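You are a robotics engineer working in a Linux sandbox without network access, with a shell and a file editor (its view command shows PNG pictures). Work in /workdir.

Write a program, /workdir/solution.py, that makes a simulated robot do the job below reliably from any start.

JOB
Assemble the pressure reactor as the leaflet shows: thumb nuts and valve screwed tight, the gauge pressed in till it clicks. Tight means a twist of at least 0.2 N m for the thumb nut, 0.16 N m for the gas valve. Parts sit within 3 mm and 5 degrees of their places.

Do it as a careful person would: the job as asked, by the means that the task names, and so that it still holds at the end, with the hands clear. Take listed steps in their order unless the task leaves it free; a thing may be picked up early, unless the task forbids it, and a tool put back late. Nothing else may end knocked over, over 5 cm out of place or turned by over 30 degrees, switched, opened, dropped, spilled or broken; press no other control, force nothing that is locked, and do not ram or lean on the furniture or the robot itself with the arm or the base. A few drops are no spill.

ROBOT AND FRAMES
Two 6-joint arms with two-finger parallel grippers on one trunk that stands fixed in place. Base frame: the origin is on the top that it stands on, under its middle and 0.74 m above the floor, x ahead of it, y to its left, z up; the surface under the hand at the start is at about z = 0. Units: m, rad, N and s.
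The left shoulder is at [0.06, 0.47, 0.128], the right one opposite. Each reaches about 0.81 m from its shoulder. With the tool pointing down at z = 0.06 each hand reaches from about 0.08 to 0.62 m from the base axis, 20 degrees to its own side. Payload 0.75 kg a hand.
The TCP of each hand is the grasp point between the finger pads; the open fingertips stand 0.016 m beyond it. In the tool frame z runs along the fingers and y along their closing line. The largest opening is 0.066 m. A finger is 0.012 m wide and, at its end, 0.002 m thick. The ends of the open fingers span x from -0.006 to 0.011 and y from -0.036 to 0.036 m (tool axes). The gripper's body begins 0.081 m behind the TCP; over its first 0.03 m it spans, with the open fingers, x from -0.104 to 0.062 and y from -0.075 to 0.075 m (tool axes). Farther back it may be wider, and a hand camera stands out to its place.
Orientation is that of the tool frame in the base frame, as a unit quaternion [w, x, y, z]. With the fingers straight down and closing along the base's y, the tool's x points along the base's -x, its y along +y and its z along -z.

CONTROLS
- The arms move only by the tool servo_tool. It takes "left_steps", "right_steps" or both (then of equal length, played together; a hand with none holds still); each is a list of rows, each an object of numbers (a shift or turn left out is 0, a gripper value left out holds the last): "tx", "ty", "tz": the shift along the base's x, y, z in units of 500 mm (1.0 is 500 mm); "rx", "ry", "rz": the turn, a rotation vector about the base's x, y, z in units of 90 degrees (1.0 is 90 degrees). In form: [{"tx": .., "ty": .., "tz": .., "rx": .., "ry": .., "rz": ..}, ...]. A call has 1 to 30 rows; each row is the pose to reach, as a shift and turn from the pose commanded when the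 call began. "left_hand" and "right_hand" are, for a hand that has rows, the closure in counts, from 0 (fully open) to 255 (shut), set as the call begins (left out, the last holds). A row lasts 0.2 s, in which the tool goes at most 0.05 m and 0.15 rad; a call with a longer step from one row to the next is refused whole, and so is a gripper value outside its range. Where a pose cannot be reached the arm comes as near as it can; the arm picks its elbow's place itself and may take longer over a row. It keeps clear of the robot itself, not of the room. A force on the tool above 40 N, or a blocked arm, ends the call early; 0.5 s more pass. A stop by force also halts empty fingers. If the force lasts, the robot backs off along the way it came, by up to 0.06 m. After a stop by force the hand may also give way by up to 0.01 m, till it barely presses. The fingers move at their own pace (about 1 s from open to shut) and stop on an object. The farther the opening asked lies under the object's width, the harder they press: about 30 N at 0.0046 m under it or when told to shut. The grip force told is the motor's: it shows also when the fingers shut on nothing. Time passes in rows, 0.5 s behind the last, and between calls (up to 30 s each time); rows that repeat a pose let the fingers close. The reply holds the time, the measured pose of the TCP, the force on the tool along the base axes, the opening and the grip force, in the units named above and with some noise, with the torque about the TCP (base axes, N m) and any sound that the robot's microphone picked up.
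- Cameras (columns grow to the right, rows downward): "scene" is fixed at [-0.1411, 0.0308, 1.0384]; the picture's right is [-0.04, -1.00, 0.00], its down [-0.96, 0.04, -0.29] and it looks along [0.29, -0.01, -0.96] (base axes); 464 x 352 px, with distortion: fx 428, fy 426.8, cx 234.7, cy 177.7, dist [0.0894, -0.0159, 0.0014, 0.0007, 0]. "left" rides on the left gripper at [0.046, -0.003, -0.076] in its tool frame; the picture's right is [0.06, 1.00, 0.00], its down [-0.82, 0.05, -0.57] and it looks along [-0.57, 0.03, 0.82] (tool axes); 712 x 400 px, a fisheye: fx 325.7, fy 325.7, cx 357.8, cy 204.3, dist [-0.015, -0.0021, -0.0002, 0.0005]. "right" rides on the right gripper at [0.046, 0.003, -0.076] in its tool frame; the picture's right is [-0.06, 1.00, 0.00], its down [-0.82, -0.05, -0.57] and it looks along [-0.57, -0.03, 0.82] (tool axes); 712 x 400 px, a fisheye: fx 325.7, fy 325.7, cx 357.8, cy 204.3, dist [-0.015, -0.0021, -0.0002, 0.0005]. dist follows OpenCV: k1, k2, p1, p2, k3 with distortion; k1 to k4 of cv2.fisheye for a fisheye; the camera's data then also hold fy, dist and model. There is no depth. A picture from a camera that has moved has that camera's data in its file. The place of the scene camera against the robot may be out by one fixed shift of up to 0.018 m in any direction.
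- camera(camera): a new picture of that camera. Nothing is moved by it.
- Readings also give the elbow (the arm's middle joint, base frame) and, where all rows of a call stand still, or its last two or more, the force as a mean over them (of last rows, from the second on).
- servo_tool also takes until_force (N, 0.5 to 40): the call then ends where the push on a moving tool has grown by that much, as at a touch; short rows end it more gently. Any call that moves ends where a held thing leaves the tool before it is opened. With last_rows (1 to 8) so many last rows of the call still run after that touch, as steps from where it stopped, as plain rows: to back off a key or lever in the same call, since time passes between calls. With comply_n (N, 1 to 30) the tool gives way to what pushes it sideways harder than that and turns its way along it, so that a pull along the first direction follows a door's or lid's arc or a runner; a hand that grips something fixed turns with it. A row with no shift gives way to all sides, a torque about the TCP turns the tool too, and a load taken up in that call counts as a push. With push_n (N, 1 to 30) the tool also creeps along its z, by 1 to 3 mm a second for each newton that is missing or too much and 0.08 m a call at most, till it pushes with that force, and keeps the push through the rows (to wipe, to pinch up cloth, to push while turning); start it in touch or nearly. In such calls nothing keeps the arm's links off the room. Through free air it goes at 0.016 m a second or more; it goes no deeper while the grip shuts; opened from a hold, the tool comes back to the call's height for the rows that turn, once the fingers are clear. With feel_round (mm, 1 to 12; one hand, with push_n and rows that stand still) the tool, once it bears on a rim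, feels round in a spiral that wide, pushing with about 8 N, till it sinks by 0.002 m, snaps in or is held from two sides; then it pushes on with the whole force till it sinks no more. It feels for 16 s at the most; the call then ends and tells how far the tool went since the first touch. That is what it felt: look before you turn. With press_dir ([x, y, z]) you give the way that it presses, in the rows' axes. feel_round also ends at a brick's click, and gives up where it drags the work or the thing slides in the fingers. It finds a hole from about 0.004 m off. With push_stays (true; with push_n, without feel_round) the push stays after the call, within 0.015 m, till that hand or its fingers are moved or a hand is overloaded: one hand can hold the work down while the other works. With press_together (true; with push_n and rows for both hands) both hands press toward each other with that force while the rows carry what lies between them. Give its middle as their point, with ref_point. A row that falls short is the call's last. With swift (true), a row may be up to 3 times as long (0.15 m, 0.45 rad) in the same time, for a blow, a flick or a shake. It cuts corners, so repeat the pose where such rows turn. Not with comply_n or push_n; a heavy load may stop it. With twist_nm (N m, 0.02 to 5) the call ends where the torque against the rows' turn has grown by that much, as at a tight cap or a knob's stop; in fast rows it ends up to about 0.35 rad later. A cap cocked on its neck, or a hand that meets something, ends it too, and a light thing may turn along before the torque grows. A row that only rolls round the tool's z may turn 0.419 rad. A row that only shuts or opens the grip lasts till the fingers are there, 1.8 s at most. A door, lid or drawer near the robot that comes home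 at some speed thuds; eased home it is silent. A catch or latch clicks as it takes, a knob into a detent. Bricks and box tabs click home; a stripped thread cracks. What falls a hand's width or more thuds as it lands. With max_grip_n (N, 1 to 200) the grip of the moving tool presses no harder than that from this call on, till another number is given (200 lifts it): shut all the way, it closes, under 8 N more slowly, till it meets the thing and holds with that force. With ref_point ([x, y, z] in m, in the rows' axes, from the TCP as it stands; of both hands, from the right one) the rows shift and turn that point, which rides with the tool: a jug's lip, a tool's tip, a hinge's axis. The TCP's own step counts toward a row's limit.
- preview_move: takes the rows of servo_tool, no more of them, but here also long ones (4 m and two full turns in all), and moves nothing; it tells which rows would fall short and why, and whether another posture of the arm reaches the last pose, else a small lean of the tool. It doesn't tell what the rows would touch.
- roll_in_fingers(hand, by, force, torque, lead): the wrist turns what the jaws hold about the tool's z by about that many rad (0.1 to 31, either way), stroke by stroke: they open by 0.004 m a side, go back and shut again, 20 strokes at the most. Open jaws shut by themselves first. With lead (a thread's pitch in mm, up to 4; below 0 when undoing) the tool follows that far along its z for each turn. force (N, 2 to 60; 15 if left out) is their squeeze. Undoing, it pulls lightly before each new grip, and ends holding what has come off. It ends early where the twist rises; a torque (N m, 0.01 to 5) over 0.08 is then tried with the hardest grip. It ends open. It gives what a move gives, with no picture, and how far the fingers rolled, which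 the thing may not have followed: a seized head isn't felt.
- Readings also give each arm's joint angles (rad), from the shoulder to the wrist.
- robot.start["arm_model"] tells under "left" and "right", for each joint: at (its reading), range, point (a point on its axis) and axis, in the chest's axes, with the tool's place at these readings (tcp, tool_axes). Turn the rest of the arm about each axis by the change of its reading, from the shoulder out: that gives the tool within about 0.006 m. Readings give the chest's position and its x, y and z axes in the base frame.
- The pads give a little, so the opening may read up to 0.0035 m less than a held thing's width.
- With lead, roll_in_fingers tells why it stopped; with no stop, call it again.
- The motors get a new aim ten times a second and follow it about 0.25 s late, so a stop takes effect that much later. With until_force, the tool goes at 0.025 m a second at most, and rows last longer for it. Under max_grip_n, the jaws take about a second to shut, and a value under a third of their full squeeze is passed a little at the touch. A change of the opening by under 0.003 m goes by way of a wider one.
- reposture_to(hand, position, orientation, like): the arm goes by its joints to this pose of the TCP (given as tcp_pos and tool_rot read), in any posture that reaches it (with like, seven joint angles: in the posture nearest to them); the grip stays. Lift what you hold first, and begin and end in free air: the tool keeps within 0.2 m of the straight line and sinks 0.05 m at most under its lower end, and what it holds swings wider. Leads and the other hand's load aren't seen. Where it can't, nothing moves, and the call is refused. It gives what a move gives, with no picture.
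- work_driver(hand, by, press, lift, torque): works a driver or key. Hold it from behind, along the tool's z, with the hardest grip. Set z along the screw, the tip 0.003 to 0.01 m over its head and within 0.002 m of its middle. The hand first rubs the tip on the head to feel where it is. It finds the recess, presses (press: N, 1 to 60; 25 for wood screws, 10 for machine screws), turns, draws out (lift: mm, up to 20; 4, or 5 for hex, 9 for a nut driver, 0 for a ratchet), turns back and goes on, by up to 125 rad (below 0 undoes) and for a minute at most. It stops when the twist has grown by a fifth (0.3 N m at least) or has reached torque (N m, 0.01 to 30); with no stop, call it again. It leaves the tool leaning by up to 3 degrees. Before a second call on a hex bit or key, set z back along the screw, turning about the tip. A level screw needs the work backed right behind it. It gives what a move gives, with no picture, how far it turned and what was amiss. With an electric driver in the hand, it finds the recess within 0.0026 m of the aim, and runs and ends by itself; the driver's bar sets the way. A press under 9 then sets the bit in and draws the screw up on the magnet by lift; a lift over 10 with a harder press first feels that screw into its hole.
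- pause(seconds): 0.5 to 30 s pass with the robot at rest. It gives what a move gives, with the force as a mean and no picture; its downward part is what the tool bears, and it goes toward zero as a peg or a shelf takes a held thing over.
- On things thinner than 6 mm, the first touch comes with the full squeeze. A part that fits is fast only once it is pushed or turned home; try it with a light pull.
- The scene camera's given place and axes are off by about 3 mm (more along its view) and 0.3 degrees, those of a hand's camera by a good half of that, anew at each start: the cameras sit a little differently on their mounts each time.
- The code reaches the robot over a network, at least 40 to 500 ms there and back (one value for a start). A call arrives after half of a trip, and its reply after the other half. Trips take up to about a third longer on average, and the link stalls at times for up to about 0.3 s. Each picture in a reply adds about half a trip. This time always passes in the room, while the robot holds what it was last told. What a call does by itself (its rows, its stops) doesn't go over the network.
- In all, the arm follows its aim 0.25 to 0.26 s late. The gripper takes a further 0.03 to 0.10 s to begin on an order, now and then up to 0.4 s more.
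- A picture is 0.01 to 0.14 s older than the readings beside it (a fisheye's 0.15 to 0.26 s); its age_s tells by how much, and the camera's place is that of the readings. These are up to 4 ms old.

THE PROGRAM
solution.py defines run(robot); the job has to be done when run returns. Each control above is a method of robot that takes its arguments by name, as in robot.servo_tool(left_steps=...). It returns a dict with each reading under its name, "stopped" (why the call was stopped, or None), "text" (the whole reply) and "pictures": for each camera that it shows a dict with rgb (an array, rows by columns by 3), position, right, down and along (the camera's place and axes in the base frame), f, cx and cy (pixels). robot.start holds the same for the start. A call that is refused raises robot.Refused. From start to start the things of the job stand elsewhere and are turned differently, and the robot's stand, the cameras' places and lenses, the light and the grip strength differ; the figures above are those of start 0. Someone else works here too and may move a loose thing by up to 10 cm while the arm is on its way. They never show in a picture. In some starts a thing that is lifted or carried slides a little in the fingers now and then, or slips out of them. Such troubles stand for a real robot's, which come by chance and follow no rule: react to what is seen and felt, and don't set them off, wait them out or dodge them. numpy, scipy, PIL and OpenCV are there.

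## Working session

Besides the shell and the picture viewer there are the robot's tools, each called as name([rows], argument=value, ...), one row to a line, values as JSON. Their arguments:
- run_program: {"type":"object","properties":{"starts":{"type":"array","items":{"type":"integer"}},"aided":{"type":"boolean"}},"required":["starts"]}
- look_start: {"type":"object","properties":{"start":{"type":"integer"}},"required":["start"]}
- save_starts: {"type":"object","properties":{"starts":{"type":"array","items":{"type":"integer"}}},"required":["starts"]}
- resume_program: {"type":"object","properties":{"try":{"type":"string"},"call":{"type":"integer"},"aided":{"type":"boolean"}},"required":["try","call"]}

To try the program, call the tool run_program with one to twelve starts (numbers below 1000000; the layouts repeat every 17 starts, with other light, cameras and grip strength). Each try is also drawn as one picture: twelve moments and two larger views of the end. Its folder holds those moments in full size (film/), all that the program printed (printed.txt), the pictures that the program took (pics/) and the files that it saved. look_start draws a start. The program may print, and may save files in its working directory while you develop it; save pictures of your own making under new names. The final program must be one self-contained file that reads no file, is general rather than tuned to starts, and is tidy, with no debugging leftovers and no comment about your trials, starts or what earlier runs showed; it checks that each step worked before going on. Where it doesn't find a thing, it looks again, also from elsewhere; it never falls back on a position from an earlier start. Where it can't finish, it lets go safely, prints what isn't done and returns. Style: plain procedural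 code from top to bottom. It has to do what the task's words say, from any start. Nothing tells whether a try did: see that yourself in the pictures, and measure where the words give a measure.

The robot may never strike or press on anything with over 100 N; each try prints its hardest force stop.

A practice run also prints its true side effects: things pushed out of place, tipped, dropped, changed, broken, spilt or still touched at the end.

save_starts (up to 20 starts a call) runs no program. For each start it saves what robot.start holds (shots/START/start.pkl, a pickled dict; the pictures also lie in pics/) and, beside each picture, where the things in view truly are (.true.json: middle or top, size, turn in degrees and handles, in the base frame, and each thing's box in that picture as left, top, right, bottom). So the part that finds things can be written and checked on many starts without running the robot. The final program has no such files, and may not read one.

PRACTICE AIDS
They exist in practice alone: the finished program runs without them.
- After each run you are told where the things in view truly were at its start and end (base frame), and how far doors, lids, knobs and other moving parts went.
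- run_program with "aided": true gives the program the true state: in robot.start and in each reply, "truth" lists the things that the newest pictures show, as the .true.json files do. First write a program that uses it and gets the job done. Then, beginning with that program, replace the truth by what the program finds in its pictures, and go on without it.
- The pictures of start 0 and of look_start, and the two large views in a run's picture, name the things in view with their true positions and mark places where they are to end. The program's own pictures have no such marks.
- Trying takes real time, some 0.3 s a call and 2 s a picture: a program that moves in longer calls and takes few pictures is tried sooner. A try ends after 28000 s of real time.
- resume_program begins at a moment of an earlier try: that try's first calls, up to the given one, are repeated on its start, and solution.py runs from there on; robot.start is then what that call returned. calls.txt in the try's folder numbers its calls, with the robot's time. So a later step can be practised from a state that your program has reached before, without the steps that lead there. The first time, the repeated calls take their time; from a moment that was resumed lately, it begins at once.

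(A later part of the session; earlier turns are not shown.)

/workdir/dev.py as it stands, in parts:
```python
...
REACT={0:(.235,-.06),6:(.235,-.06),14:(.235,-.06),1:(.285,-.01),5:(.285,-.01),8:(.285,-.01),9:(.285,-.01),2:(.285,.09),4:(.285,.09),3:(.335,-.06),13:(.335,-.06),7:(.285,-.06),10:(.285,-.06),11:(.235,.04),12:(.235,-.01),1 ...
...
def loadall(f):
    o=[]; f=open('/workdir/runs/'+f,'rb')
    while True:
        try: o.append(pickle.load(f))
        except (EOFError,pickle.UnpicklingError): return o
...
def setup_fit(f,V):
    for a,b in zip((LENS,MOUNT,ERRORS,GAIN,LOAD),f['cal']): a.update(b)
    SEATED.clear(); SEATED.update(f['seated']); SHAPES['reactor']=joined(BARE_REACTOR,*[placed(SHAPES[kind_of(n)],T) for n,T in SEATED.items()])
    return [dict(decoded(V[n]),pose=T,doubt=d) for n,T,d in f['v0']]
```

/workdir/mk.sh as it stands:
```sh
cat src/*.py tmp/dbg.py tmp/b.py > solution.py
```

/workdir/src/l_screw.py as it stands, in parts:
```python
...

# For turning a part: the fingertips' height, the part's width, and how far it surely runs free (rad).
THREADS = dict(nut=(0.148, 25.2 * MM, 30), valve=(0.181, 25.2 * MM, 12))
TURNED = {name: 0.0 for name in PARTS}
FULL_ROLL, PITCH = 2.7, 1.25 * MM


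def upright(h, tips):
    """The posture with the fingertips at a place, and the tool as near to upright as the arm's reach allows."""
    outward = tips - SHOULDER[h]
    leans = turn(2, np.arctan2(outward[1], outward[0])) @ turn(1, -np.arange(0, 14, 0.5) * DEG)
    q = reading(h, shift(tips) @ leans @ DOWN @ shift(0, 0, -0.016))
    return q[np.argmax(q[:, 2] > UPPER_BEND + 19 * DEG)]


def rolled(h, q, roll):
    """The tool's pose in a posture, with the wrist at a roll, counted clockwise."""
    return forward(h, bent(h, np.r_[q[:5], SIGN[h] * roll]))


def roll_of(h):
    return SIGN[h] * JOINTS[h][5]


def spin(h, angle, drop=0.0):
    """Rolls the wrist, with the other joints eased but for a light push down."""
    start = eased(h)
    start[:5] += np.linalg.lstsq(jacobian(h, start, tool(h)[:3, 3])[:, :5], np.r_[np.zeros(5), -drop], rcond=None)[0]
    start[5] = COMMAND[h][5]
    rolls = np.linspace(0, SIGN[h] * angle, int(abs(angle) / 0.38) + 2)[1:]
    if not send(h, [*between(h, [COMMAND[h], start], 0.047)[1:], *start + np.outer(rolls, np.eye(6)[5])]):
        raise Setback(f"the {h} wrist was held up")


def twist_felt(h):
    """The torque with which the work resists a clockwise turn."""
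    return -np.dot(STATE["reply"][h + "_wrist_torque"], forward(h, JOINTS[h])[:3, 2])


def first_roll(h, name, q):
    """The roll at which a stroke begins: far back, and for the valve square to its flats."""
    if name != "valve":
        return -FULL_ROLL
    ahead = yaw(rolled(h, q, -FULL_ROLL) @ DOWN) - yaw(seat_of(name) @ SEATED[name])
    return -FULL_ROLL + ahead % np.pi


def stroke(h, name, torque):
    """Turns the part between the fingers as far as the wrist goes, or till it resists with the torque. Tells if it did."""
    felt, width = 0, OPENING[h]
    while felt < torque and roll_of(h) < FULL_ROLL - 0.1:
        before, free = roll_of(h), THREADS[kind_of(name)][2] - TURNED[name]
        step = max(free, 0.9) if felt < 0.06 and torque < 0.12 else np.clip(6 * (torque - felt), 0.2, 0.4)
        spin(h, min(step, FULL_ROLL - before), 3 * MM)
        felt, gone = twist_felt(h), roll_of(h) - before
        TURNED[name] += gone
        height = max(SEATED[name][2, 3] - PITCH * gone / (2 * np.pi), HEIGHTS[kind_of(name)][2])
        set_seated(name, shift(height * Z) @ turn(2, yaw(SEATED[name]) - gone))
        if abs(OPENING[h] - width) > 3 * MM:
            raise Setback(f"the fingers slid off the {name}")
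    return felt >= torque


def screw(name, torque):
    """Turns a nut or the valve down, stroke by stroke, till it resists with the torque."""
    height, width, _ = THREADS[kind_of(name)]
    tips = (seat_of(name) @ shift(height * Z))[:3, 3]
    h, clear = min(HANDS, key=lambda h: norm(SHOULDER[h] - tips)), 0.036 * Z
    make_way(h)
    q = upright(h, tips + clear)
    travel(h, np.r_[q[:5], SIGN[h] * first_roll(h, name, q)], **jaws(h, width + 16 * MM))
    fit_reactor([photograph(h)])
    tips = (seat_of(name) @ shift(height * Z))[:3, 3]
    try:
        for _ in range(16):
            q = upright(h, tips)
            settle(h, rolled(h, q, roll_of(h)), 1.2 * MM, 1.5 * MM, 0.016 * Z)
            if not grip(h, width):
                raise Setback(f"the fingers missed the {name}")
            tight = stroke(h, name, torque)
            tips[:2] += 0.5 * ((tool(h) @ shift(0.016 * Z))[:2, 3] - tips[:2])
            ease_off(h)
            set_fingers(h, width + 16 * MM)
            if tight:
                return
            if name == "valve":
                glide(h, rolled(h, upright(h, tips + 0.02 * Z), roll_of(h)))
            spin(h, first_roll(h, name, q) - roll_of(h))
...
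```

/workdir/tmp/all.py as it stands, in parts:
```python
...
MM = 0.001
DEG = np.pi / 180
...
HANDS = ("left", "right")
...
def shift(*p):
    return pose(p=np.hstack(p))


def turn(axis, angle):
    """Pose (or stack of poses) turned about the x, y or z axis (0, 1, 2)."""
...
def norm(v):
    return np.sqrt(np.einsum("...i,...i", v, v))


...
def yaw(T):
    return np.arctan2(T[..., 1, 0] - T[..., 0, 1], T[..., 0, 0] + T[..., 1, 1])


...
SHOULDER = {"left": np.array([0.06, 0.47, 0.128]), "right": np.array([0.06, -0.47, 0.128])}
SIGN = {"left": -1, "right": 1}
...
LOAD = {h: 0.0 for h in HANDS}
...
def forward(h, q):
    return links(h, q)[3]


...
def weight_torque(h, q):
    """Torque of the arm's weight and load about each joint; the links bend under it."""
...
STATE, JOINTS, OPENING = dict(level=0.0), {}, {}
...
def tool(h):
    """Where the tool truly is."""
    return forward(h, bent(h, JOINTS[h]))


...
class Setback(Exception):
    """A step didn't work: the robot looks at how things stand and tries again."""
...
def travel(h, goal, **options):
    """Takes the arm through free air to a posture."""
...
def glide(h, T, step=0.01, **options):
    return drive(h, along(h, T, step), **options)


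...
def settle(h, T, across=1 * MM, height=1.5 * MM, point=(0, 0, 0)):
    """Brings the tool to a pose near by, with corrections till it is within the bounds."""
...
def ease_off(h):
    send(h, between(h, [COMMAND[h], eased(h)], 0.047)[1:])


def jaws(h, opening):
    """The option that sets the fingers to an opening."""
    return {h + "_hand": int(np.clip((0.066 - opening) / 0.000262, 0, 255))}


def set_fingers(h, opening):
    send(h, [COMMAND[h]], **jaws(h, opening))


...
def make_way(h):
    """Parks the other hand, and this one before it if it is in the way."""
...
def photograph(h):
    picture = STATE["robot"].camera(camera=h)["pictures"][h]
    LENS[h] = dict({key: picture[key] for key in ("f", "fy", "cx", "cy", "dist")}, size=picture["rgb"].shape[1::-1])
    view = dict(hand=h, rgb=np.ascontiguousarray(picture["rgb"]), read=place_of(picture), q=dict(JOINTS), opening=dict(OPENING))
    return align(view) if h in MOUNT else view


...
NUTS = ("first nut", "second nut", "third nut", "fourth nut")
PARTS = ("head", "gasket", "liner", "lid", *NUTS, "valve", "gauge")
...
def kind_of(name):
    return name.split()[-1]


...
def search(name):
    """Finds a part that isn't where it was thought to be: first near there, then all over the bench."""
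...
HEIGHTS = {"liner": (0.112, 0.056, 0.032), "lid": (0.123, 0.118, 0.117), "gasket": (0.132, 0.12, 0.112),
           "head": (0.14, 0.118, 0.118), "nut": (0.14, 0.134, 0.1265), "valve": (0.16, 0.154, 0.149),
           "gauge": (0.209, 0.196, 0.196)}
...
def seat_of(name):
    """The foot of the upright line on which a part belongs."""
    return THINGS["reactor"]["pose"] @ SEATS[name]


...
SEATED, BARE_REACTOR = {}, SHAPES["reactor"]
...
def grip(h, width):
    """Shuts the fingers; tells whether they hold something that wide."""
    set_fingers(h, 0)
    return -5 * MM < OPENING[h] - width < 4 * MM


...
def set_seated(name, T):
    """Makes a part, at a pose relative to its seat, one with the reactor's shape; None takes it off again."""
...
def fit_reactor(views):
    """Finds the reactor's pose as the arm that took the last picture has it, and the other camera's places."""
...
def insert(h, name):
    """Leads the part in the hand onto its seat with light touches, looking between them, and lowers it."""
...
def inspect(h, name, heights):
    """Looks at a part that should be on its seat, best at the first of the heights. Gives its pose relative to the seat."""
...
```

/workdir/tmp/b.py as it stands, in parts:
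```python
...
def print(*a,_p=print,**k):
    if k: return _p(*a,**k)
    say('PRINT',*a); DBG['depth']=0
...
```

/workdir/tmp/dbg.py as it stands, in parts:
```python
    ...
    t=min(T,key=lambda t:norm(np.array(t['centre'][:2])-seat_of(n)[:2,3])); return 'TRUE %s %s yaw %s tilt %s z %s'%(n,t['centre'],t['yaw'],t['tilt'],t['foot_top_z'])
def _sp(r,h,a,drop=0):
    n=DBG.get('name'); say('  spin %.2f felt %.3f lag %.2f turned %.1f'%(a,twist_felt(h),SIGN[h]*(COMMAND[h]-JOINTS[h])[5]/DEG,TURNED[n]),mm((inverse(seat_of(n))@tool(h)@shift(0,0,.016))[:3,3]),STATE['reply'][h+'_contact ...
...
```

```bash
cd /workdir && cat > tmp/t13.py <<'E'
import re,sys,numpy as np
for run in sys.argv[1:]:
    L=open('/workdir/runs/%s/log.txt'%run).read().split('\n'); y0={}; tot={}; last={}; z0={}
    for l in L:
        m=re.search(r'TRUE (\w+ nut|valve) \[.*?\] yaw (\S+) tilt (\S+) z \[(\S+),',l)
        if not m: continue
        n,y=m[1],float(m[2])
        if 'nudge' in l: y0[n]=last[n]=y; tot[n]=0; z0[n]=m[4]
        elif 'spin' in l and n in last:
            a=float(re.search(r'spin (\S+)',l)[1]); exp=max(a,0)*57.3; d=(last[n]-y-exp+180)%360-180+exp; tot[n]+=d; last[n]=y
    print(run,*['%s y0 %.0f z0 %s: %.2f rad|'%(n,y0[n],z0[n],tot[n]/57.296) for n in y0])
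E
python3 tmp/t13.py 036_start127 036_start128 036_start130; for s in 128 130; do awk '/SCREW valve 0.08/{p=1} /SETBACK/{if(p)exit} p' runs/036_start$s/log.txt | grep "spin [0-9]" | tail -5 | cut -c1-150; done; python3 - <<'E'
import pickle
f=open('/workdir/runs/036_start127/views.pkl','rb')
while True:
    try: v=pickle.load(f)
    except EOFError: break
for t in v['truth'][:4]: print(t)
E
```

```text
036_start127 first nut y0 63 z0 0.134: 38.55 rad| second nut y0 -89 z0 0.134: 38.22 rad| third nut y0 60 z0 0.134: 38.36 rad| fourth nut y0 47 z0 0.134: 38.26 rad| valve y0 0 z0 0.155: 19.13 rad|
036_start128 first nut y0 -34 z0 0.134: 38.55 rad| second nut y0 60 z0 0.134: 37.77 rad| third nut y0 -124 z0 0.134: 38.21 rad| fourth nut y0 -140 z0 0.134: 37.98 rad| valve y0 -1 z0 0.154: 19.11 rad|
036_start130 first nut y0 -113 z0 0.134: 38.66 rad| second nut y0 -159 z0 0.134: 37.66 rad| third nut y0 -30 z0 0.134: 37.91 rad| fourth nut y0 -165 z0 0.134: 37.98 rad| valve y0 45 z0 0.154: 18.85 rad|
817 t1484 c272   spin 0.90 felt 0.041 lag 0.70 turned 15.9 [ -0.3   0.8 179.5] [2.1, 3.9, 0.3] 25.6 TRUE valve [0.281, -0.003, 0.181] yaw 116.0 tilt 0
818 t1486 c272   spin 0.45 felt 0.062 lag 0.61 turned 16.8 [ -0.    0.6 179.3] [2.3, 4.6, 5.2] 25.6 TRUE valve [0.285, -0.002, 0.18] yaw 90.0 tilt 0 z
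825 t1495 c272   spin 0.90 felt 0.055 lag 0.86 turned 17.3 [  0.2   0.5 181.2] [1.9, 0.9, 2.7] 25.6 TRUE valve [0.291, -0.005, 0.18] yaw 38.0 tilt 0 z
826 t1497 c272   spin 0.90 felt 0.331 lag 1.97 turned 18.1 [  0.4  -0.2 181.2] [-1.5, -5.7, 0.2] 25.6 TRUE valve [0.292, -0.011, 0.18] yaw -12.0 tilt 
836 t1514 c273   spin 0.40 felt 0.572 lag 2.49 turned 19.0 [  0.6   0.5 180.7] [3.0, 3.9, 6.0] 29.9 TRUE valve [0.292, -0.012, 0.18] yaw -16.0 tilt 0 
839 t1393 c291   spin 0.90 felt 0.057 lag 0.62 turned 15.9 [ -0.6  -0.1 180.8] [0.9, -0.1, 7.7] 25.3 TRUE valve [0.228, 0.043, 0.181] yaw 163.0 tilt 0
840 t1394 c292   spin 0.45 felt 0.051 lag 0.83 turned 16.8 [ -0.6  -0.  180.6] [2.9, -1.9, 3.3] 25.3 TRUE valve [0.23, 0.046, 0.18] yaw 137.0 tilt 0 z
847 t1403 c292   spin 0.90 felt 0.033 lag 0.57 turned 17.2 [ -0.2  -0.5 180.5] [0.6, 0.2, -0.3] 25.2 TRUE valve [0.236, 0.048, 0.18] yaw 86.0 tilt 0 z
848 t1405 c292   spin 0.90 felt 0.857 lag 3.50 turned 18.1 [ -1.3  -0.7 180.4] [-2.1, -0.7, 7.8] 27.2 TRUE valve [0.241, 0.046, 0.18] yaw 45.0 tilt 0 
858 t1421 c293   spin 0.40 felt 0.886 lag 4.02 turned 19.0 [  0.3  -1.  180.5] [-2.3, -1.1, 6.5] 32.9 TRUE valve [0.241, 0.046, 0.18] yaw 45.0 tilt 0 
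{'name': 'white liner', 'centre': [0.285, -0.01, 0.078], 'size': [0.044, 0.044, 0.091], 'yaw': -12.0, 'tilt': 0, 'foot_top_z': [0.032, 0.123]}
{'name': 'liner lid', 'centre': [0.285, -0.01, 0.125], 'size': [0.044, 0.044, 0.015], 'yaw': -36.0, 'tilt': 0, 'foot_top_z': [0.117, 0.132]}
{'name': 'red gasket', 'centre': [0.284, -0.01, 0.115], 'size': [0.058, 0.057, 0.006], 'yaw': 109.0, 'tilt': 0, 'foot_top_z': [0.112, 0.118]}
{'name': 'reactor head', 'centre': [0.285, -0.01, 0.139], 'size': [0.104, 0.104, 0.042], 'yaw': 89.0, 'tilt': 0, 'foot_top_z': [0.118, 0.16]}
```

```bash
cd /workdir && python3 - <<'E'
s=open('src/l_screw.py').read()
s=s.replace('''# For turning a part: the fingertips' height, the part's width, and how far it surely runs free (rad).
THREADS = dict(nut=(0.148, 25.2 * MM, 30), valve=(0.181, 25.2 * MM, 12))
TURNED = {name: 0.0 for name in PARTS}
FULL_ROLL, PITCH = 2.7, 1.25 * MM
''','''# For turning a part: the fingertips' height, how far it surely runs free, and the step from there on (rad).
THREADS = dict(nut=(0.148, 36.6, 0.3), valve=(0.181, 18.0, 0.1))
TURNED = {name: 0.0 for name in PARTS}
FULL_ROLL, FINE_ROLL, PITCH, KNOB = 2.7, 0.1, 1.25 * MM, 25.2 * MM
SNUG, TIGHT = 0.075, 0.27
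''')
a=s.index('def stroke')
s=s[:a]+'''def stroke(h, name, torque):
    """Turns the part between the fingers as far as the wrist goes, or till it resists with the torque. Tells if it did."""
    (_, free, near), step, centre = THREADS[kind_of(name)], FINE_ROLL, tool(h)[:2, 3]
    while roll_of(h) < FULL_ROLL - 0.05 and norm(tool(h)[:2, 3] - centre) < 4 * MM:
        before = roll_of(h)
        spin(h, min(step, FULL_ROLL - before), 3 * MM, twist_nm=0.6)
        felt, gone = twist_felt(h), roll_of(h) - before
        TURNED[name] += gone
        height = max(SEATED[name][2, 3] - PITCH * gone / (2 * np.pi), HEIGHTS[kind_of(name)][2])
        set_seated(name, shift(height * Z) @ turn(2, yaw(SEATED[name]) - gone))
        if felt > (torque if TURNED[name] > free else TIGHT):
            return True
        step = FINE_ROLL if felt > 0.15 else max(free - TURNED[name], near if felt < SNUG else FINE_ROLL)
    return False


def screw(name, torque):
    """Turns a nut or the valve down, stroke by stroke, till it resists with the torque. Gives the hand that did it."""
    height, clear = shift(THREADS[kind_of(name)][0] * Z), 0.036 * Z
    tips = (seat_of(name) @ height)[:3, 3]
    h = min(HANDS, key=lambda h: norm(SHOULDER[h] - tips))
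    make_way(h)
    q = upright(h, tips + clear)
    travel(h, np.r_[q[:5], SIGN[h] * first_roll(h, name, q)], **jaws(h, KNOB + 16 * MM))
    fit_reactor([photograph(h)])
    tips = (seat_of(name) @ height)[:3, 3]
    try:
        for _ in range(16):
            q = upright(h, tips)
            settle(h, rolled(h, q, roll_of(h)), 1.2 * MM, 1.5 * MM, 0.016 * Z)
            if not grip(h, KNOB):
                raise Setback(f"the fingers missed the {name}")
            tight = stroke(h, name, torque)
            tips[:2] += np.clip(0.5 * ((tool(h) @ shift(0.016 * Z))[:2, 3] - tips[:2]), -0.5 * MM, 0.5 * MM)
            ease_off(h)
            set_fingers(h, KNOB + 16 * MM)
            if tight:
                return h
            if name == "valve":
                glide(h, rolled(h, upright(h, tips + 0.02 * Z), roll_of(h)))
            spin(h, first_roll(h, name, q) - roll_of(h))
        raise Setback(f"the {name} doesn't get tight")
    finally:
        if OPENING[h] < KNOB + 10 * MM:
            ease_off(h)
            set_fingers(h, KNOB + 16 * MM)
        glide(h, rolled(h, upright(h, tips + clear), roll_of(h)), touching=True)


def screw_down(name, torque):
    """Screws a part to its seat, and looks whether it has gone all the way."""
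    h, (_, release, end) = screw(name, torque), HEIGHTS[kind_of(name)]
    assumed = SEATED[name]
    set_seated(name, None)
    try:
        T = inspect(h, name, [end, release])
    finally:
        set_seated(name, assumed)
    if T[2, 3] > end + 3 * MM:
        raise Setback(f"the {name} stands too high")


def tighten_nuts():
    """Goes round the nuts crosswise till none gives way any more, for each one that is drawn up slackens the others."""
    for rounds in range(6):
        before = dict(TURNED)
        for name in NUTS:
            screw(name, TIGHT)
        if rounds and max(TURNED[name] - before[name] for name in NUTS) < 0.35 + 0.1 * rounds:
            return
    raise Setback("the nuts keep giving way")
'''
s=s.replace('''def spin(h, angle, drop=0.0):''','''def spin(h, angle, drop=0.0, **options):''').replace('''*start + np.outer(rolls, np.eye(6)[5])]):''','''*start + np.outer(rolls, np.eye(6)[5])], **options):''')
open('src/l_screw.py','w').write(s)
s=open('tmp/dbg.py').read()
s=s.replace("def _sp(r,h,a,drop=0):","def _sp(r,h,a,drop=0,**k):")
open('tmp/dbg.py','w').write(s)
E
awk '$1>=46 && $1<=103' runs/036_start126/log.txt | cut -c1-200 | grep -v "nudge" | tail -42; cat tmp/sf.py
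```

```text
46 t89 c152 PICK liner
48 t126 c152   travel right [ 170.3 -310.1  268.2] [ 0.3 -0.1 -1.8]
50 t135 c152   travel left [349.3 305.6  67.6] [ 0.5 -0.4  1.1]
51 t135 c152   fit#0 [20] liner m0.58 n183 d[-0.4  2.1 -0.2] r[ 1.5  0.6 -8.2] e[0.2 0.3 0.1]
52 t142 c153   travel left [304.  354.8 122.2] [-1.2 -0.9  0.4]
53 t142 c153   fit#1 [20, 21] liner m0.70 n360 d[ 1.4 -2.6  0.4] r[-1.4 -0.9  2. ] e[0.1 0.  0.1]
55 t144 c153   settle left 2 [-0.1  0.2 -1.3] [ 0.6  0.4 -0.5]  [1.2, -0.9, 0.7]
56 t145 c153   settle left 1 [-0.2  0.4 -0.2] [-0.1  0.3 -0.2]  [0.0, -1.1, 1.8]
57 t147 c153   grip left 42.8 44.0 31.2 True
58 t149 c153   glide left [-0.3  1.  -4. ]  [0.8, -0.5, -5.5] 42.8 
58 t149 c153 INSERT left liner
59 t154 c154   travel left [281.6 -58.2 240.1] [-1.3  0.4 -1.2]
61 t156 c154   settle left 2 [ 0.9  0.2 -2.2] [0.4 0.1 0.2] seat [  0.9   0.2 125.8] tilt 0.4 [2.3, -4.8, -0.4]
62 t161 c154   travel right [ 257.6 -171.1  165.6] [ 0.1 -0.7  0.3]
64 t166 c155   travel right [ 344.4 -157.4  164.5] [ 1.  -0.6 -0.9]
66 t166 c155   fit#2 [22, 23, 24] reactor m0.61 n829 d[-0.1 -0.1  1.1] r[0.  0.1 0.3] e[0.4 0.4 0.2]
66 t166 c155   fit#3 [22, 23, 24] liner m0.70 n340 d[ 0.5 -1.3  0.4] r[ 0.4 -0.2  2.5] e[0.1 0.1 0.1]
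66 t166 c156   fit#4 [22, 23, 24] reactor m0.57 n832 d[ 0.   0.1 -0.2] r[ 0.1  0.  -0.1] e[0.3 0.3 0.1] liner m0.66 n345 d[ 0.3 -0.2 -0. ] r[0.3 0.4 1.1] e[0.1 0.1 0.1]
66 t166 c156 MEASURE liner seat [  2.    0.2 128.2] tilt 0.8
67 t168 c156   settle left 1 [ 0.5 -0.2 -1.5] [0.1 0.  0.4] seat [  0.5  -0.2 117.5] tilt 0.1 [3.6, -6.8, 0.2]
69 t168 c156   fit#5 [25, 26] reactor m0.64 n491 d[ 0.1 -0.1  0.4] r[-0.   0.1 -0. ] e[0.4 0.4 0.2]
69 t168 c157   fit#6 [25, 26] liner m0.68 n246 d[-0.5  0.1  0.5] r[-0.1  0.2  0.2] e[0.1 0.1 0.1]
69 t168 c157   fit#7 [25, 26] reactor m0.60 n489 d[-0.3 -0.5 -1.4] r[-0.   0.1  0.4] e[0.3 0.4 0.1] liner m0.65 n245 d[ 0.6 -0.7 -1. ] r[0.2 0.4 1.6] e[0.1 0.1 0.1]
69 t168 c157 MEASURE liner seat [  0.2  -0.3 118.9] tilt 0.6
79 t178 c157   glide left [-1.2 -0.1 -0.8] seat [ -1.7   0.3 121.2] tilt 0.4 [-1.7, 4.6, -3.3] 42.4 
81 t180 c157   settle left 2 [1.3 0.2 2.3] [-0.4 -0.1 -0.3] seat [  1.3   0.2 121.3] tilt 0.4 [-2.7, 5.7, -3.0]
83 t180 c158   fit#8 [27, 28] reactor m0.63 n483 d[ 0.1 -0.   0.9] r[ 0.1 -0.   0. ] e[0.4 0.4 0.2]
83 t180 c158   fit#9 [27, 28] liner m0.70 n246 d[-0.9  1.   1.4] r[-0.  -0.4 -0.5] e[0.1 0.1 0.1]
83 t180 c158   fit#10 [27, 28] reactor m0.59 n483 d[-0.2 -0.6 -1.2] r[-0.   0.3 -0.1] e[0.3 0.4 0.1] liner m0.67 n243 d[ 0.8 -0.8 -1. ] r[ 0.1  0.4 -0.8] e[0.1 0.1 0.1]
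83 t180 c158 MEASURE liner seat [  1.1   0.7 121. ] tilt 0.4
94 t192 c159   glide left [0.1 0.2 2.4] seat [ 0.1  0.4 62.4] tilt 0.4 [0.8, -1.5, 0.3] 42.4 
100 t198 c159   glide left [ 0.5  1.2 -1.2]  [0.4, 0.5, -2.4] 53.8 
102 t198 c159   fit#11 [29, 30] reactor m0.63 n853 d[-0.  -0.3  0.3] r[0.1 0.5 0. ] e[0.2 0.2 0.1]
102 t198 c160   fit#12 [29, 30] liner m0.67 n155 d[-2.   3.3 -0.7] r[ 4.6  2.8 -0.1] e[0.2 0.3 0.1]
102 t198 c160   fit#13 [29, 30] liner m0.24 n212 d[ 0.6 -1.2  1.1] r[-1.7 -1.3 -3.1] e[0.2 0.3 0.1]
102 t198 c160   fit#14 [29, 30] liner m0.24 n274 d[ 0.1 -0.1 -0.3] r[-0.9 -1.   1. ] e[0.1 0.1 0.1]
102 t198 c160 INSPECT liner [-4.2  7.  31.5] tilt 5.4 yaw -44.9
102 t198 c160 SETBACK in put_on the liner doesn't sit right
102 t198 c160 PRINT Setback: the liner doesn't sit right.
103 t201 c160 PUT_ON liner
103 t201 c162 SETBACK in plan the liner can't be grasped where it is
103 t201 c162 PRINT Setback: the liner can't be grasped where it is.
import sys; sys.path.insert(0,'/workdir')
from dev import *
# usage: sf.py run radius fit#...
run=sys.argv[1]; rad=float(sys.argv[2]); F=loadall(run+'/fits.pkl'); V=runviews(run); ims=[]
for k in map(int,sys.argv[3:]):
    f=F[k]; W=setup_fit(f,V); t=f['t1'][-1]; c=t['pose'][:3,3] if t['kind']!='reactor' else t['pose'][:3,3]+[0,0,.12]
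    for v,T in zip(W,f['v1']):
        v['pose']=T; S=solids_of(f['t1']); ims.append(crop(v,c,rad,S,400,joined(solids_of(f['others']),robot_in(v))))
show(ims,min(len(ims),4) if len(ims)!=6 else 3)
```

```bash
cd /workdir && sed -i 's/placed(SHAPES\[kind_of(n)\],T) for n,T in SEATED/placed(SHAPES[kind_of(n)],SEATS[n]@T) for n,T in SEATED/' dev.py && python3 tmp/sf2.py 036_start126 .05 .105 11:0 11:1 12:0 12:1 2>&1 | tail -3; cat tmp/sf2.py; grep -h INSPECT runs/036_start*/log.txt | cut -d' ' -f5- | sort | cut -c1-60
```

```text
import sys; sys.path.insert(0,'/workdir')
from dev import *
# usage: sf2.py run radius z fit:view ...
run=sys.argv[1]; rad=float(sys.argv[2]); z=float(sys.argv[3]); F=loadall(run+'/fits.pkl'); V=runviews(run); ims=[]
for a in sys.argv[4:]:
    k,i=map(int,a.split(':')); f=F[k]; W=setup_fit(f,V); v=W[i]; v['pose']=f['v1'][i]; r=[t for t in f['t1']+f['others'] if t['kind']=='reactor'][0]; c=r['pose'][:3,3]+[0,0,z]
    ims+=[crop(v,c,rad,None,640),crop(v,c,rad,solids_of(f['t1']),640,joined(solids_of(f['others']),robot_in(v)))]
show(ims,2)
first nut [  0.1   0.6 134.6] tilt 1.6 yaw 23.5
first nut [  0.6   0.  134.6] tilt 1.9 yaw 38.3
first nut [  0.7   0.2 134.4] tilt 1.8 yaw 54.4
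first nut [  0.7   0.4 134.3] tilt 1.6 yaw 32.6
fourth nut [  0.1   0.2 134.3] tilt 1.6 yaw 20.1
fourth nut [  0.4   0.2 134.2] tilt 1.7 yaw 2.0
fourth nut [ -0.3   0.2 134.1] tilt 0.8 yaw -48.9
gasket [  0.3   0.3 112. ] tilt 0.8 yaw 30.9
gasket [ -0.1   0.6 111.6] tilt 1.0 yaw 164.9
gasket [ -0.1   0.7 111.8] tilt 1.3 yaw -15.2
gasket [ -0.5   0.  111.9] tilt 1.1 yaw -135.2
gasket [ -0.6   0.4 112.3] tilt 1.0 yaw -15.4
head [  0.1   0.  118.2] tilt 0.2 yaw 89.8
head [ -0.    0.1 118.2] tilt 0.2 yaw -0.3
head [ -0.1   0.  118.1] tilt 0.2 yaw -89.6
head [ -0.1   0.  118.2] tilt 0.3 yaw 179.6
lid [  0.3   0.6 116.6] tilt 1.2 yaw -30.1
lid [  0.6   0.4 116.8] tilt 2.1 yaw -59.6
lid [ -0.2  -0.  116.9] tilt 1.5 yaw 74.9
lid [ -0.3  -0.1 117.1] tilt 0.2 yaw 119.5
lid [ -0.4   0.  117.1] tilt 0.2 yaw -59.8
liner [-0.1  4.7 32.1] tilt 3.2 yaw -90.3
liner [-0.8  4.2 31.6] tilt 2.6 yaw -3.6
liner [-0.8  4.9 31.7] tilt 3.2 yaw -91.5
liner [-1.3  4.8 31.8] tilt 3.4 yaw -150.0
liner [-2.6 -4.2 32.3] tilt 3.2 yaw 14.7
liner [-4.2  7.  31.5] tilt 5.4 yaw -44.9
second nut [  0.   -0.3 134.2] tilt 0.8 yaw 39.4
second nut [  0.7  -0.4 134.5] tilt 1.5 yaw 15.1
second nut [ -0.3  -1.  134.5] tilt 2.4 yaw -36.8
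second nut [ -0.5  -0.1 134.5] tilt 0.7 yaw 35.3
third nut [  0.1   0.1 134.3] tilt 0.4 yaw 19.1
third nut [  0.1  -0.7 134.5] tilt 1.9 yaw 5.1
third nut [ -0.1  -0.7 134.2] tilt 2.1 yaw 29.1
third nut [ -0.3   0.5 134.2] tilt 1.2 yaw 90.2
valve [  0.2  -0.7 154.4] tilt 0.7 yaw 44.7
valve [  0.8  -0.  154.3] tilt 1.0 yaw -1.1
valve [ -0.3  -0.2 154.4] tilt 0.4 yaw 0.1
```

View /workdir/tmp/m.png

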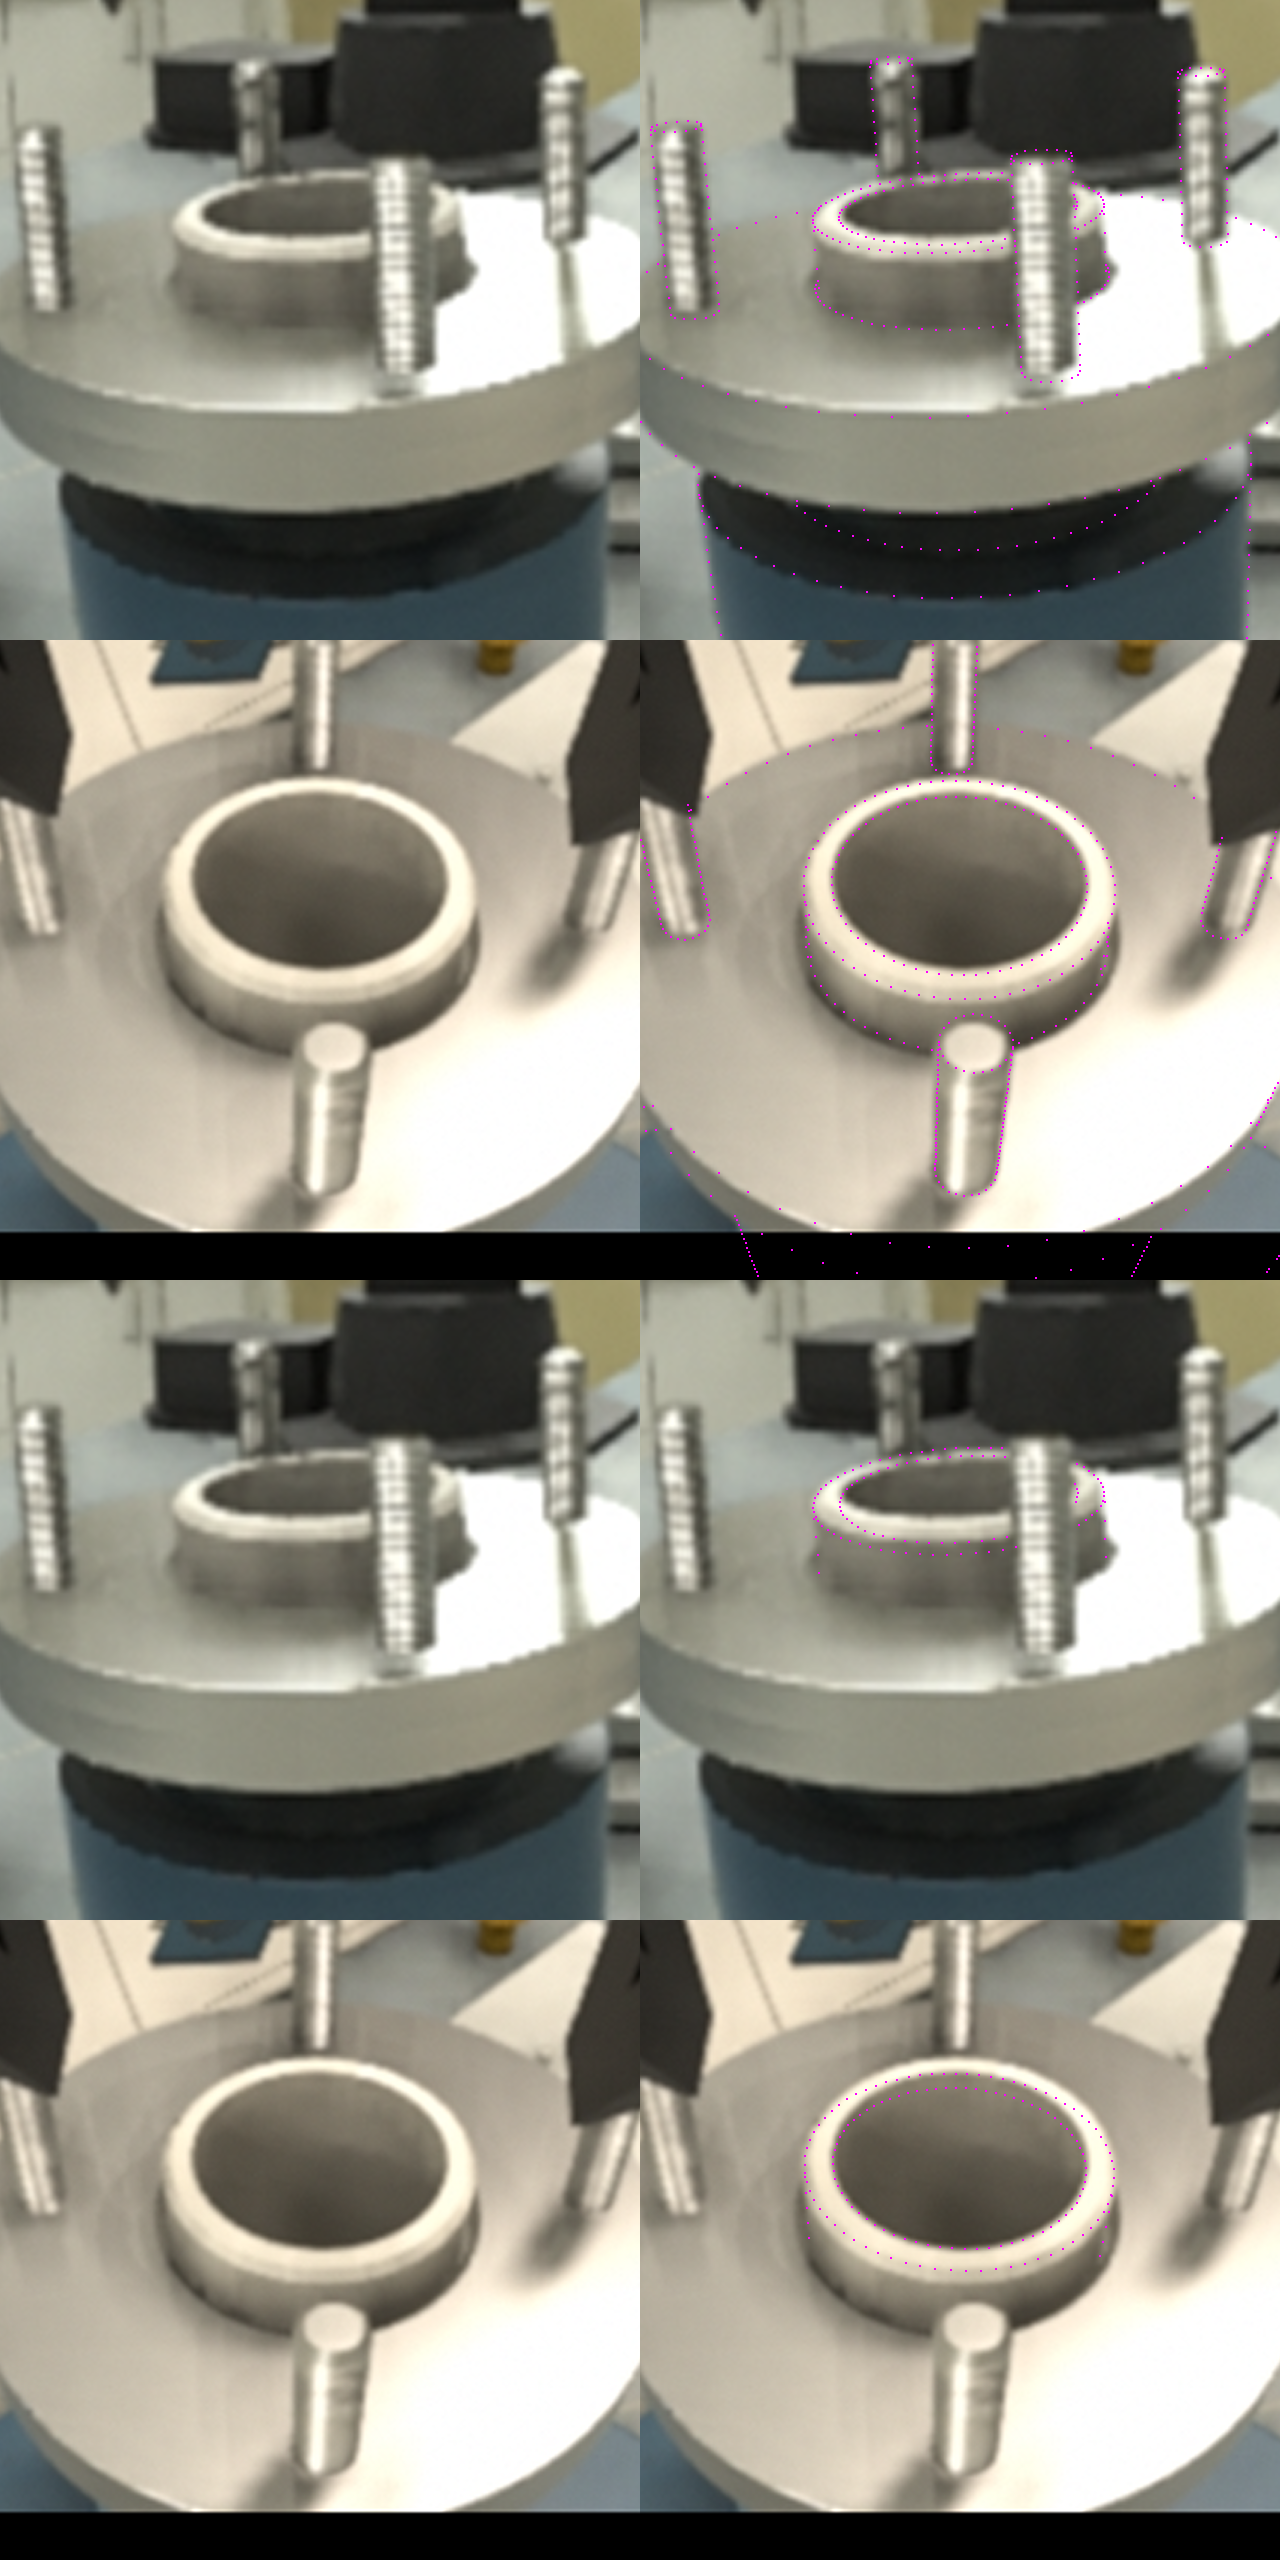

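```bash
cd /workdir && awk '$1>=149 && $1<=190' runs/036_start129/log.txt | cut -c1-200 | grep -v "nudge\|PRINT" | tail -40; cat > tmp/t12.py <<'E'
import sys; sys.path.insert(0,'/workdir')
from dev import *
for m in loadall(sys.argv[1]+'/mov.pkl'):
    if int(sys.argv[2])<=m['n']<=int(sys.argv[3]): print(m['n'],m['h'],len(m['aims']),m['ok'],m['t'],m['q0'].round(2),m['q'].round(2),m['aims'][-1].round(2),(forward(m['h'],m['q'])[:3,3]*1e3).round(),m['force'],m['torque'])
E
python3 tmp/t12.py 036_start129 182 188;python3 tmp/t12.py 036_start127 96 97;python3 tmp/t12.py 036_start128 98 99
```

```text
149 t313 c176   fit#34 [45, 46] gasket m0.75 n182 d[-0.   0.6 -6.2] r[-7.7 -2.   0.5] e[0.1 0.1 0.1]
149 t313 c177   fit#35 [45, 46] gasket m0.23 n246 d[-0.2  1.8 -0.9] r[-3.2  0.3  0.1] e[0.1 0.1 0.2]
149 t313 c177 INSPECT gasket [ -0.1   0.6 111.6] tilt 1.0 yaw 164.9
149 t313 c177 STEP g ('gasket',) True
149 t313 c177 CHECKPOINT ('g', 'gasket')
149 t313 c177 PUT_ON head
149 t313 c179 PLAN head right w 52.0 open 66.0 slant 24 at [210.7 135.5  24.8] relay None
149 t313 c179 PICK head
150 t322 c179   travel left [171.4 309.7 268.3] [ 1.5 -0.3 -1.6]
152 t331 c180   travel right [158.7 121.1  87.8] [-3.3  1.1  2.7]
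153 t331 c180   fit#36 [47] head m0.66 n265 d[-2.  -0.8  1.1] r[-0.  -0.3 -0. ] e[0.2 0.1 0.1]
154 t336 c181   travel right [205.5 112.7  86.4] [ 1.4  0.4 -3.6]
155 t336 c181   fit#37 [47, 48] head m0.57 n539 d[ 0.3 -0.5 -1. ] r[-0.3  0.1 -0.2] e[0.  0.1 0.1]
155 t336 c181   settle right 0 [ 1.   0.5 -2.8] [0.1 0.2 0.5]  [-0.5, -2.6, -0.3]
161 t342 c181   settle right 6 [-0.8  2.   2.2] [ 0.5  0.2 -0.3]  [0.8, 10.6, 9.4]
163 t345 c181   glide right [ 1.2  0.  -3.2]  [1.4, 7.0, -0.2] 66.0 
163 t345 c181 SETBACK in pick the fingers missed the head
164 t347 c181 PUT_ON head
164 t347 c181 SEARCH head
165 t351 c181   travel right [ 171.2 -307.5  268.6] [ 1.1  2.5 -1.5]
166 t354 c182   travel left [162.2 186.6 165.9] [1.4 0.4 0.3]
168 t360 c182   travel left [204.1  27.6 143.5] [-2.1 -0.4  1.2]
171 t372 c182   travel left [312.8 159.7 143.9] [0.6 0.7 1.6]
172 t372 c186 find head (array([211. , 136.6,  24.4]), 0, 0.61)
172 t372 c188 PLAN head right w 52.0 open 66.0 slant 24 at [211.  136.6  24.4] relay None
172 t372 c188 PICK head
173 t383 c188   travel left [170.7 310.4 267.8] [ 0.7  0.4 -2.2]
174 t388 c188   travel right [159.9 120.6  83.5] [-2.5 -0.5 -1.3]
175 t388 c188   fit#38 [52] head m0.67 n267 d[-2.  -0.6  2.4] r[ 0.3 -0.7  0. ] e[0.2 0.1 0.1]
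176 t393 c188   travel right [205.7 112.8  91.7] [ 1.5 -0.5  0.9]
177 t393 c189   fit#39 [52, 53] head m0.52 n536 d[-0.2 -0.6 -0.6] r[-1.4  0.6 -0.7] e[0.1 0.1 0.1]
179 t395 c189   settle right 2 [ 0.2 -0.9 -1.3] [ 0.8 -0.5  0.7]  [-0.8, -5.5, -1.4]
183 t400 c189   settle right 4 [0.7 0.1 0.7] [-0.1 -0.  -0.2]  [-0.4, -5.2, 3.1]
184 t401 c189   grip right 51.3 52.0 33.1 True
185 t403 c189   glide right [ -1.9  -2.5 -22.5]  [0.5, 4.1, -10.9] 51.3 
185 t403 c189 INSERT right head
186 t403 c189 TEXT servo_tool ['stopped in row 6 (right hand): the arm was blocked; the commanded pose is now the measured one']
188 t406 c189 TEXT servo_tool ['stopped in row 5 (right hand): the arm was blocked; the commanded pose is now the measured one']
188 t408 c189 SETBACK in travel the right arm was held up on its way
189 t409 c189 PUT_DOWN right
182 right 1 True 398.7 [1.32 0.76 1.06 0.07 0.9  0.02] [1.32 0.76 1.05 0.07 0.9  0.02] [1.32 0.76 1.04 0.07 0.9  0.02] [206. 138.  53.] [0.1, -1.9, 2.9] [-0.05, -0.05, 0.02]
183 right 1 True 399.5 [1.32 0.76 1.05 0.07 0.9  0.02] [1.32 0.76 1.05 0.07 0.9  0.03] [1.32 0.76 1.04 0.07 0.91 0.03] [205. 137.  52.] [-0.4, -5.2, 3.1] [0.07, 0.03, -0.02]
184 right 1 True 401.2 [1.32 0.76 1.05 0.07 0.9  0.03] [1.32 0.76 1.05 0.07 0.9  0.02] [1.32 0.76 1.04 0.07 0.91 0.03] [205. 138.  52.] [1.0, -1.9, 8.2] [-0.26, 0.02, 0.03]
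185 right 7 True 403.2 [1.32 0.76 1.05 0.07 0.9  0.02] [1.32 0.75 0.95 0.07 1.04 0.03] [1.32 0.65 0.92 0.07 1.05 0.03] [202. 136.  80.] [0.5, 4.1, -10.9] [0.07, -0.01, -0.01]
186 right 15 False 405.0 [1.32 0.75 0.95 0.07 1.04 0.03] [ 1.27  0.74  1.06  0.11  1.05 -0.07] [ 0.95  0.12  1.58  0.32  1.07 -0.61] [218. 106.  51.] [-2.9, -7.2, -4.9] [0.07, -0.01, 0.0]
188 right 16 False 407.6 [ 1.27  0.74  1.05  0.11  1.05 -0.06] [ 1.27  0.74  1.06  0.12  1.05 -0.06] [ 0.95  0.11  1.58  0.32  1.07 -0.6 ] [219. 105.  51.] [-0.1, -0.4, 0.9] [-0.01, 0.19, 0.05]
96 left 1 True 212.1 [ 0.98 -0.38  2.55  0.16  1.18  0.69] [ 0.97 -0.39  2.55  0.17  1.18  0.71] [ 0.97 -0.4   2.55  0.17  1.17  0.71] [121. 326.  67.] [1.5, -2.0, 0.2] [0.02, -0.05, -0.07]
97 left 5 False 213.1 [ 0.97 -0.39  2.55  0.17  1.18  0.71] [ 0.98 -0.37  2.57  0.18  1.14  0.72] [ 1.   -0.27  2.66  0.21  0.96  0.7 ] [118. 326.  59.] [-0.1, 0.5, 1.4] [0.08, 0.07, 0.0]
98 left 1 True 220.7 [ 1.26 -0.38  2.56  0.19  1.15  0.88] [ 1.23 -0.39  2.56  0.19  1.16  0.83] [ 1.22 -0.41  2.56  0.2   1.16  0.82] [ 79. 313.  66.] [0.7, -2.3, -1.7] [-0.08, -0.07, 0.02]
99 left 5 False 222.0 [ 1.23 -0.39  2.56  0.19  1.16  0.83] [ 1.24 -0.35  2.61  0.21  1.05  0.82] [ 1.26 -0.28  2.66  0.23  0.94  0.81] [ 76. 315.  44.] [0.1, 0.1, 2.8] [0.06, 0.02, -0.08]
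```

```bash
cd /workdir && cat > tmp/t14.py <<'E'
import sys; sys.path.insert(0,'/workdir')
from dev import *
for d in sorted(glob.glob('/workdir/runs/03[0-26-9]*/mov.pkl')+glob.glob('/workdir/runs/04*/mov.pkl')):
    run=d.split('/')[-2]; R=[]
    for m in loadall(run+'/mov.pkl'):
        if m['load']>.5:
            h=m['h']; LOAD[h]=m['load']; t=weight_torque(h,m['q']); p=forward(h,m['q'])[:3,3]
            R.append((abs(t[1]),(m['q']-m['aims'][-1])[1]/DEG,norm((p-SHOULDER[h])[:2]),(m['q']-m['q0'])[1]/DEG,m['ok']))
    if R:
        R=np.array(R); k=np.argsort(-R[:,0])[:1]; j=np.argsort(-R[:,1])[:1]; print(run,h,len(R),'max torque',R[k[0]].round(2),'max lag',R[j[0]].round(2))
E
python3 tmp/t14.py; python3 - <<'E'
import sys; sys.path.insert(0,'/workdir')
from dev import *
for k,p in sorted(set((v,0) for v in REACT.values())): print(k,[round(norm((np.r_[k,0]-SHOULDER[h])[:2]),3) for h in HANDS])
E
```

```text
032_start120 left 145 max torque [10.2   1.11  0.52  8.82  1.  ] max lag [10.17  4.27  0.52 -0.84  1.  ]
032_start121 left 11 max torque [ 8.39  3.53  0.44 -0.02  1.  ] max lag [ 8.35  3.58  0.44 -0.26  1.  ]
032_start122 left 14 max torque [10.9   1.37  0.59  1.23  1.  ] max lag [10.88  6.96  0.59 -0.07  1.  ]
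036_start127 left 19 max torque [10.26  1.02  0.52  7.42  1.  ] max lag [10.21  3.7   0.52 -1.26  1.  ]
036_start128 left 15 max torque [10.22  4.29  0.53 -0.31  1.  ] max lag [10.14  4.32  0.52 -0.6   1.  ]
036_start129 right 32 max torque [11.87  0.84  0.63  0.34  1.  ] max lag [11.19 37.86  0.59 -0.07  0.  ]
036_start130 left 13 max torque [8.92 1.6  0.47 0.14 1.  ] max lag [ 8.88  3.81  0.47 -0.07  1.  ]
036_start131 left 13 max torque [10.1   1.23  0.51  0.03  1.  ] max lag [10.08  4.24  0.51 -0.35  1.  ]
(0.235, -0.06) [np.float64(0.558), np.float64(0.446)]
(0.235, -0.01) [np.float64(0.511), np.float64(0.492)]
(0.235, 0.04) [np.float64(0.464), np.float64(0.539)]
(0.285, -0.06) [np.float64(0.576), np.float64(0.468)]
(0.285, -0.01) [np.float64(0.53), np.float64(0.512)]
(0.285, 0.09) [np.float64(0.442), np.float64(0.604)]
(0.335, -0.06) [np.float64(0.597), np.float64(0.494)]
(0.335, -0.01) [np.float64(0.553), np.float64(0.536)]
```

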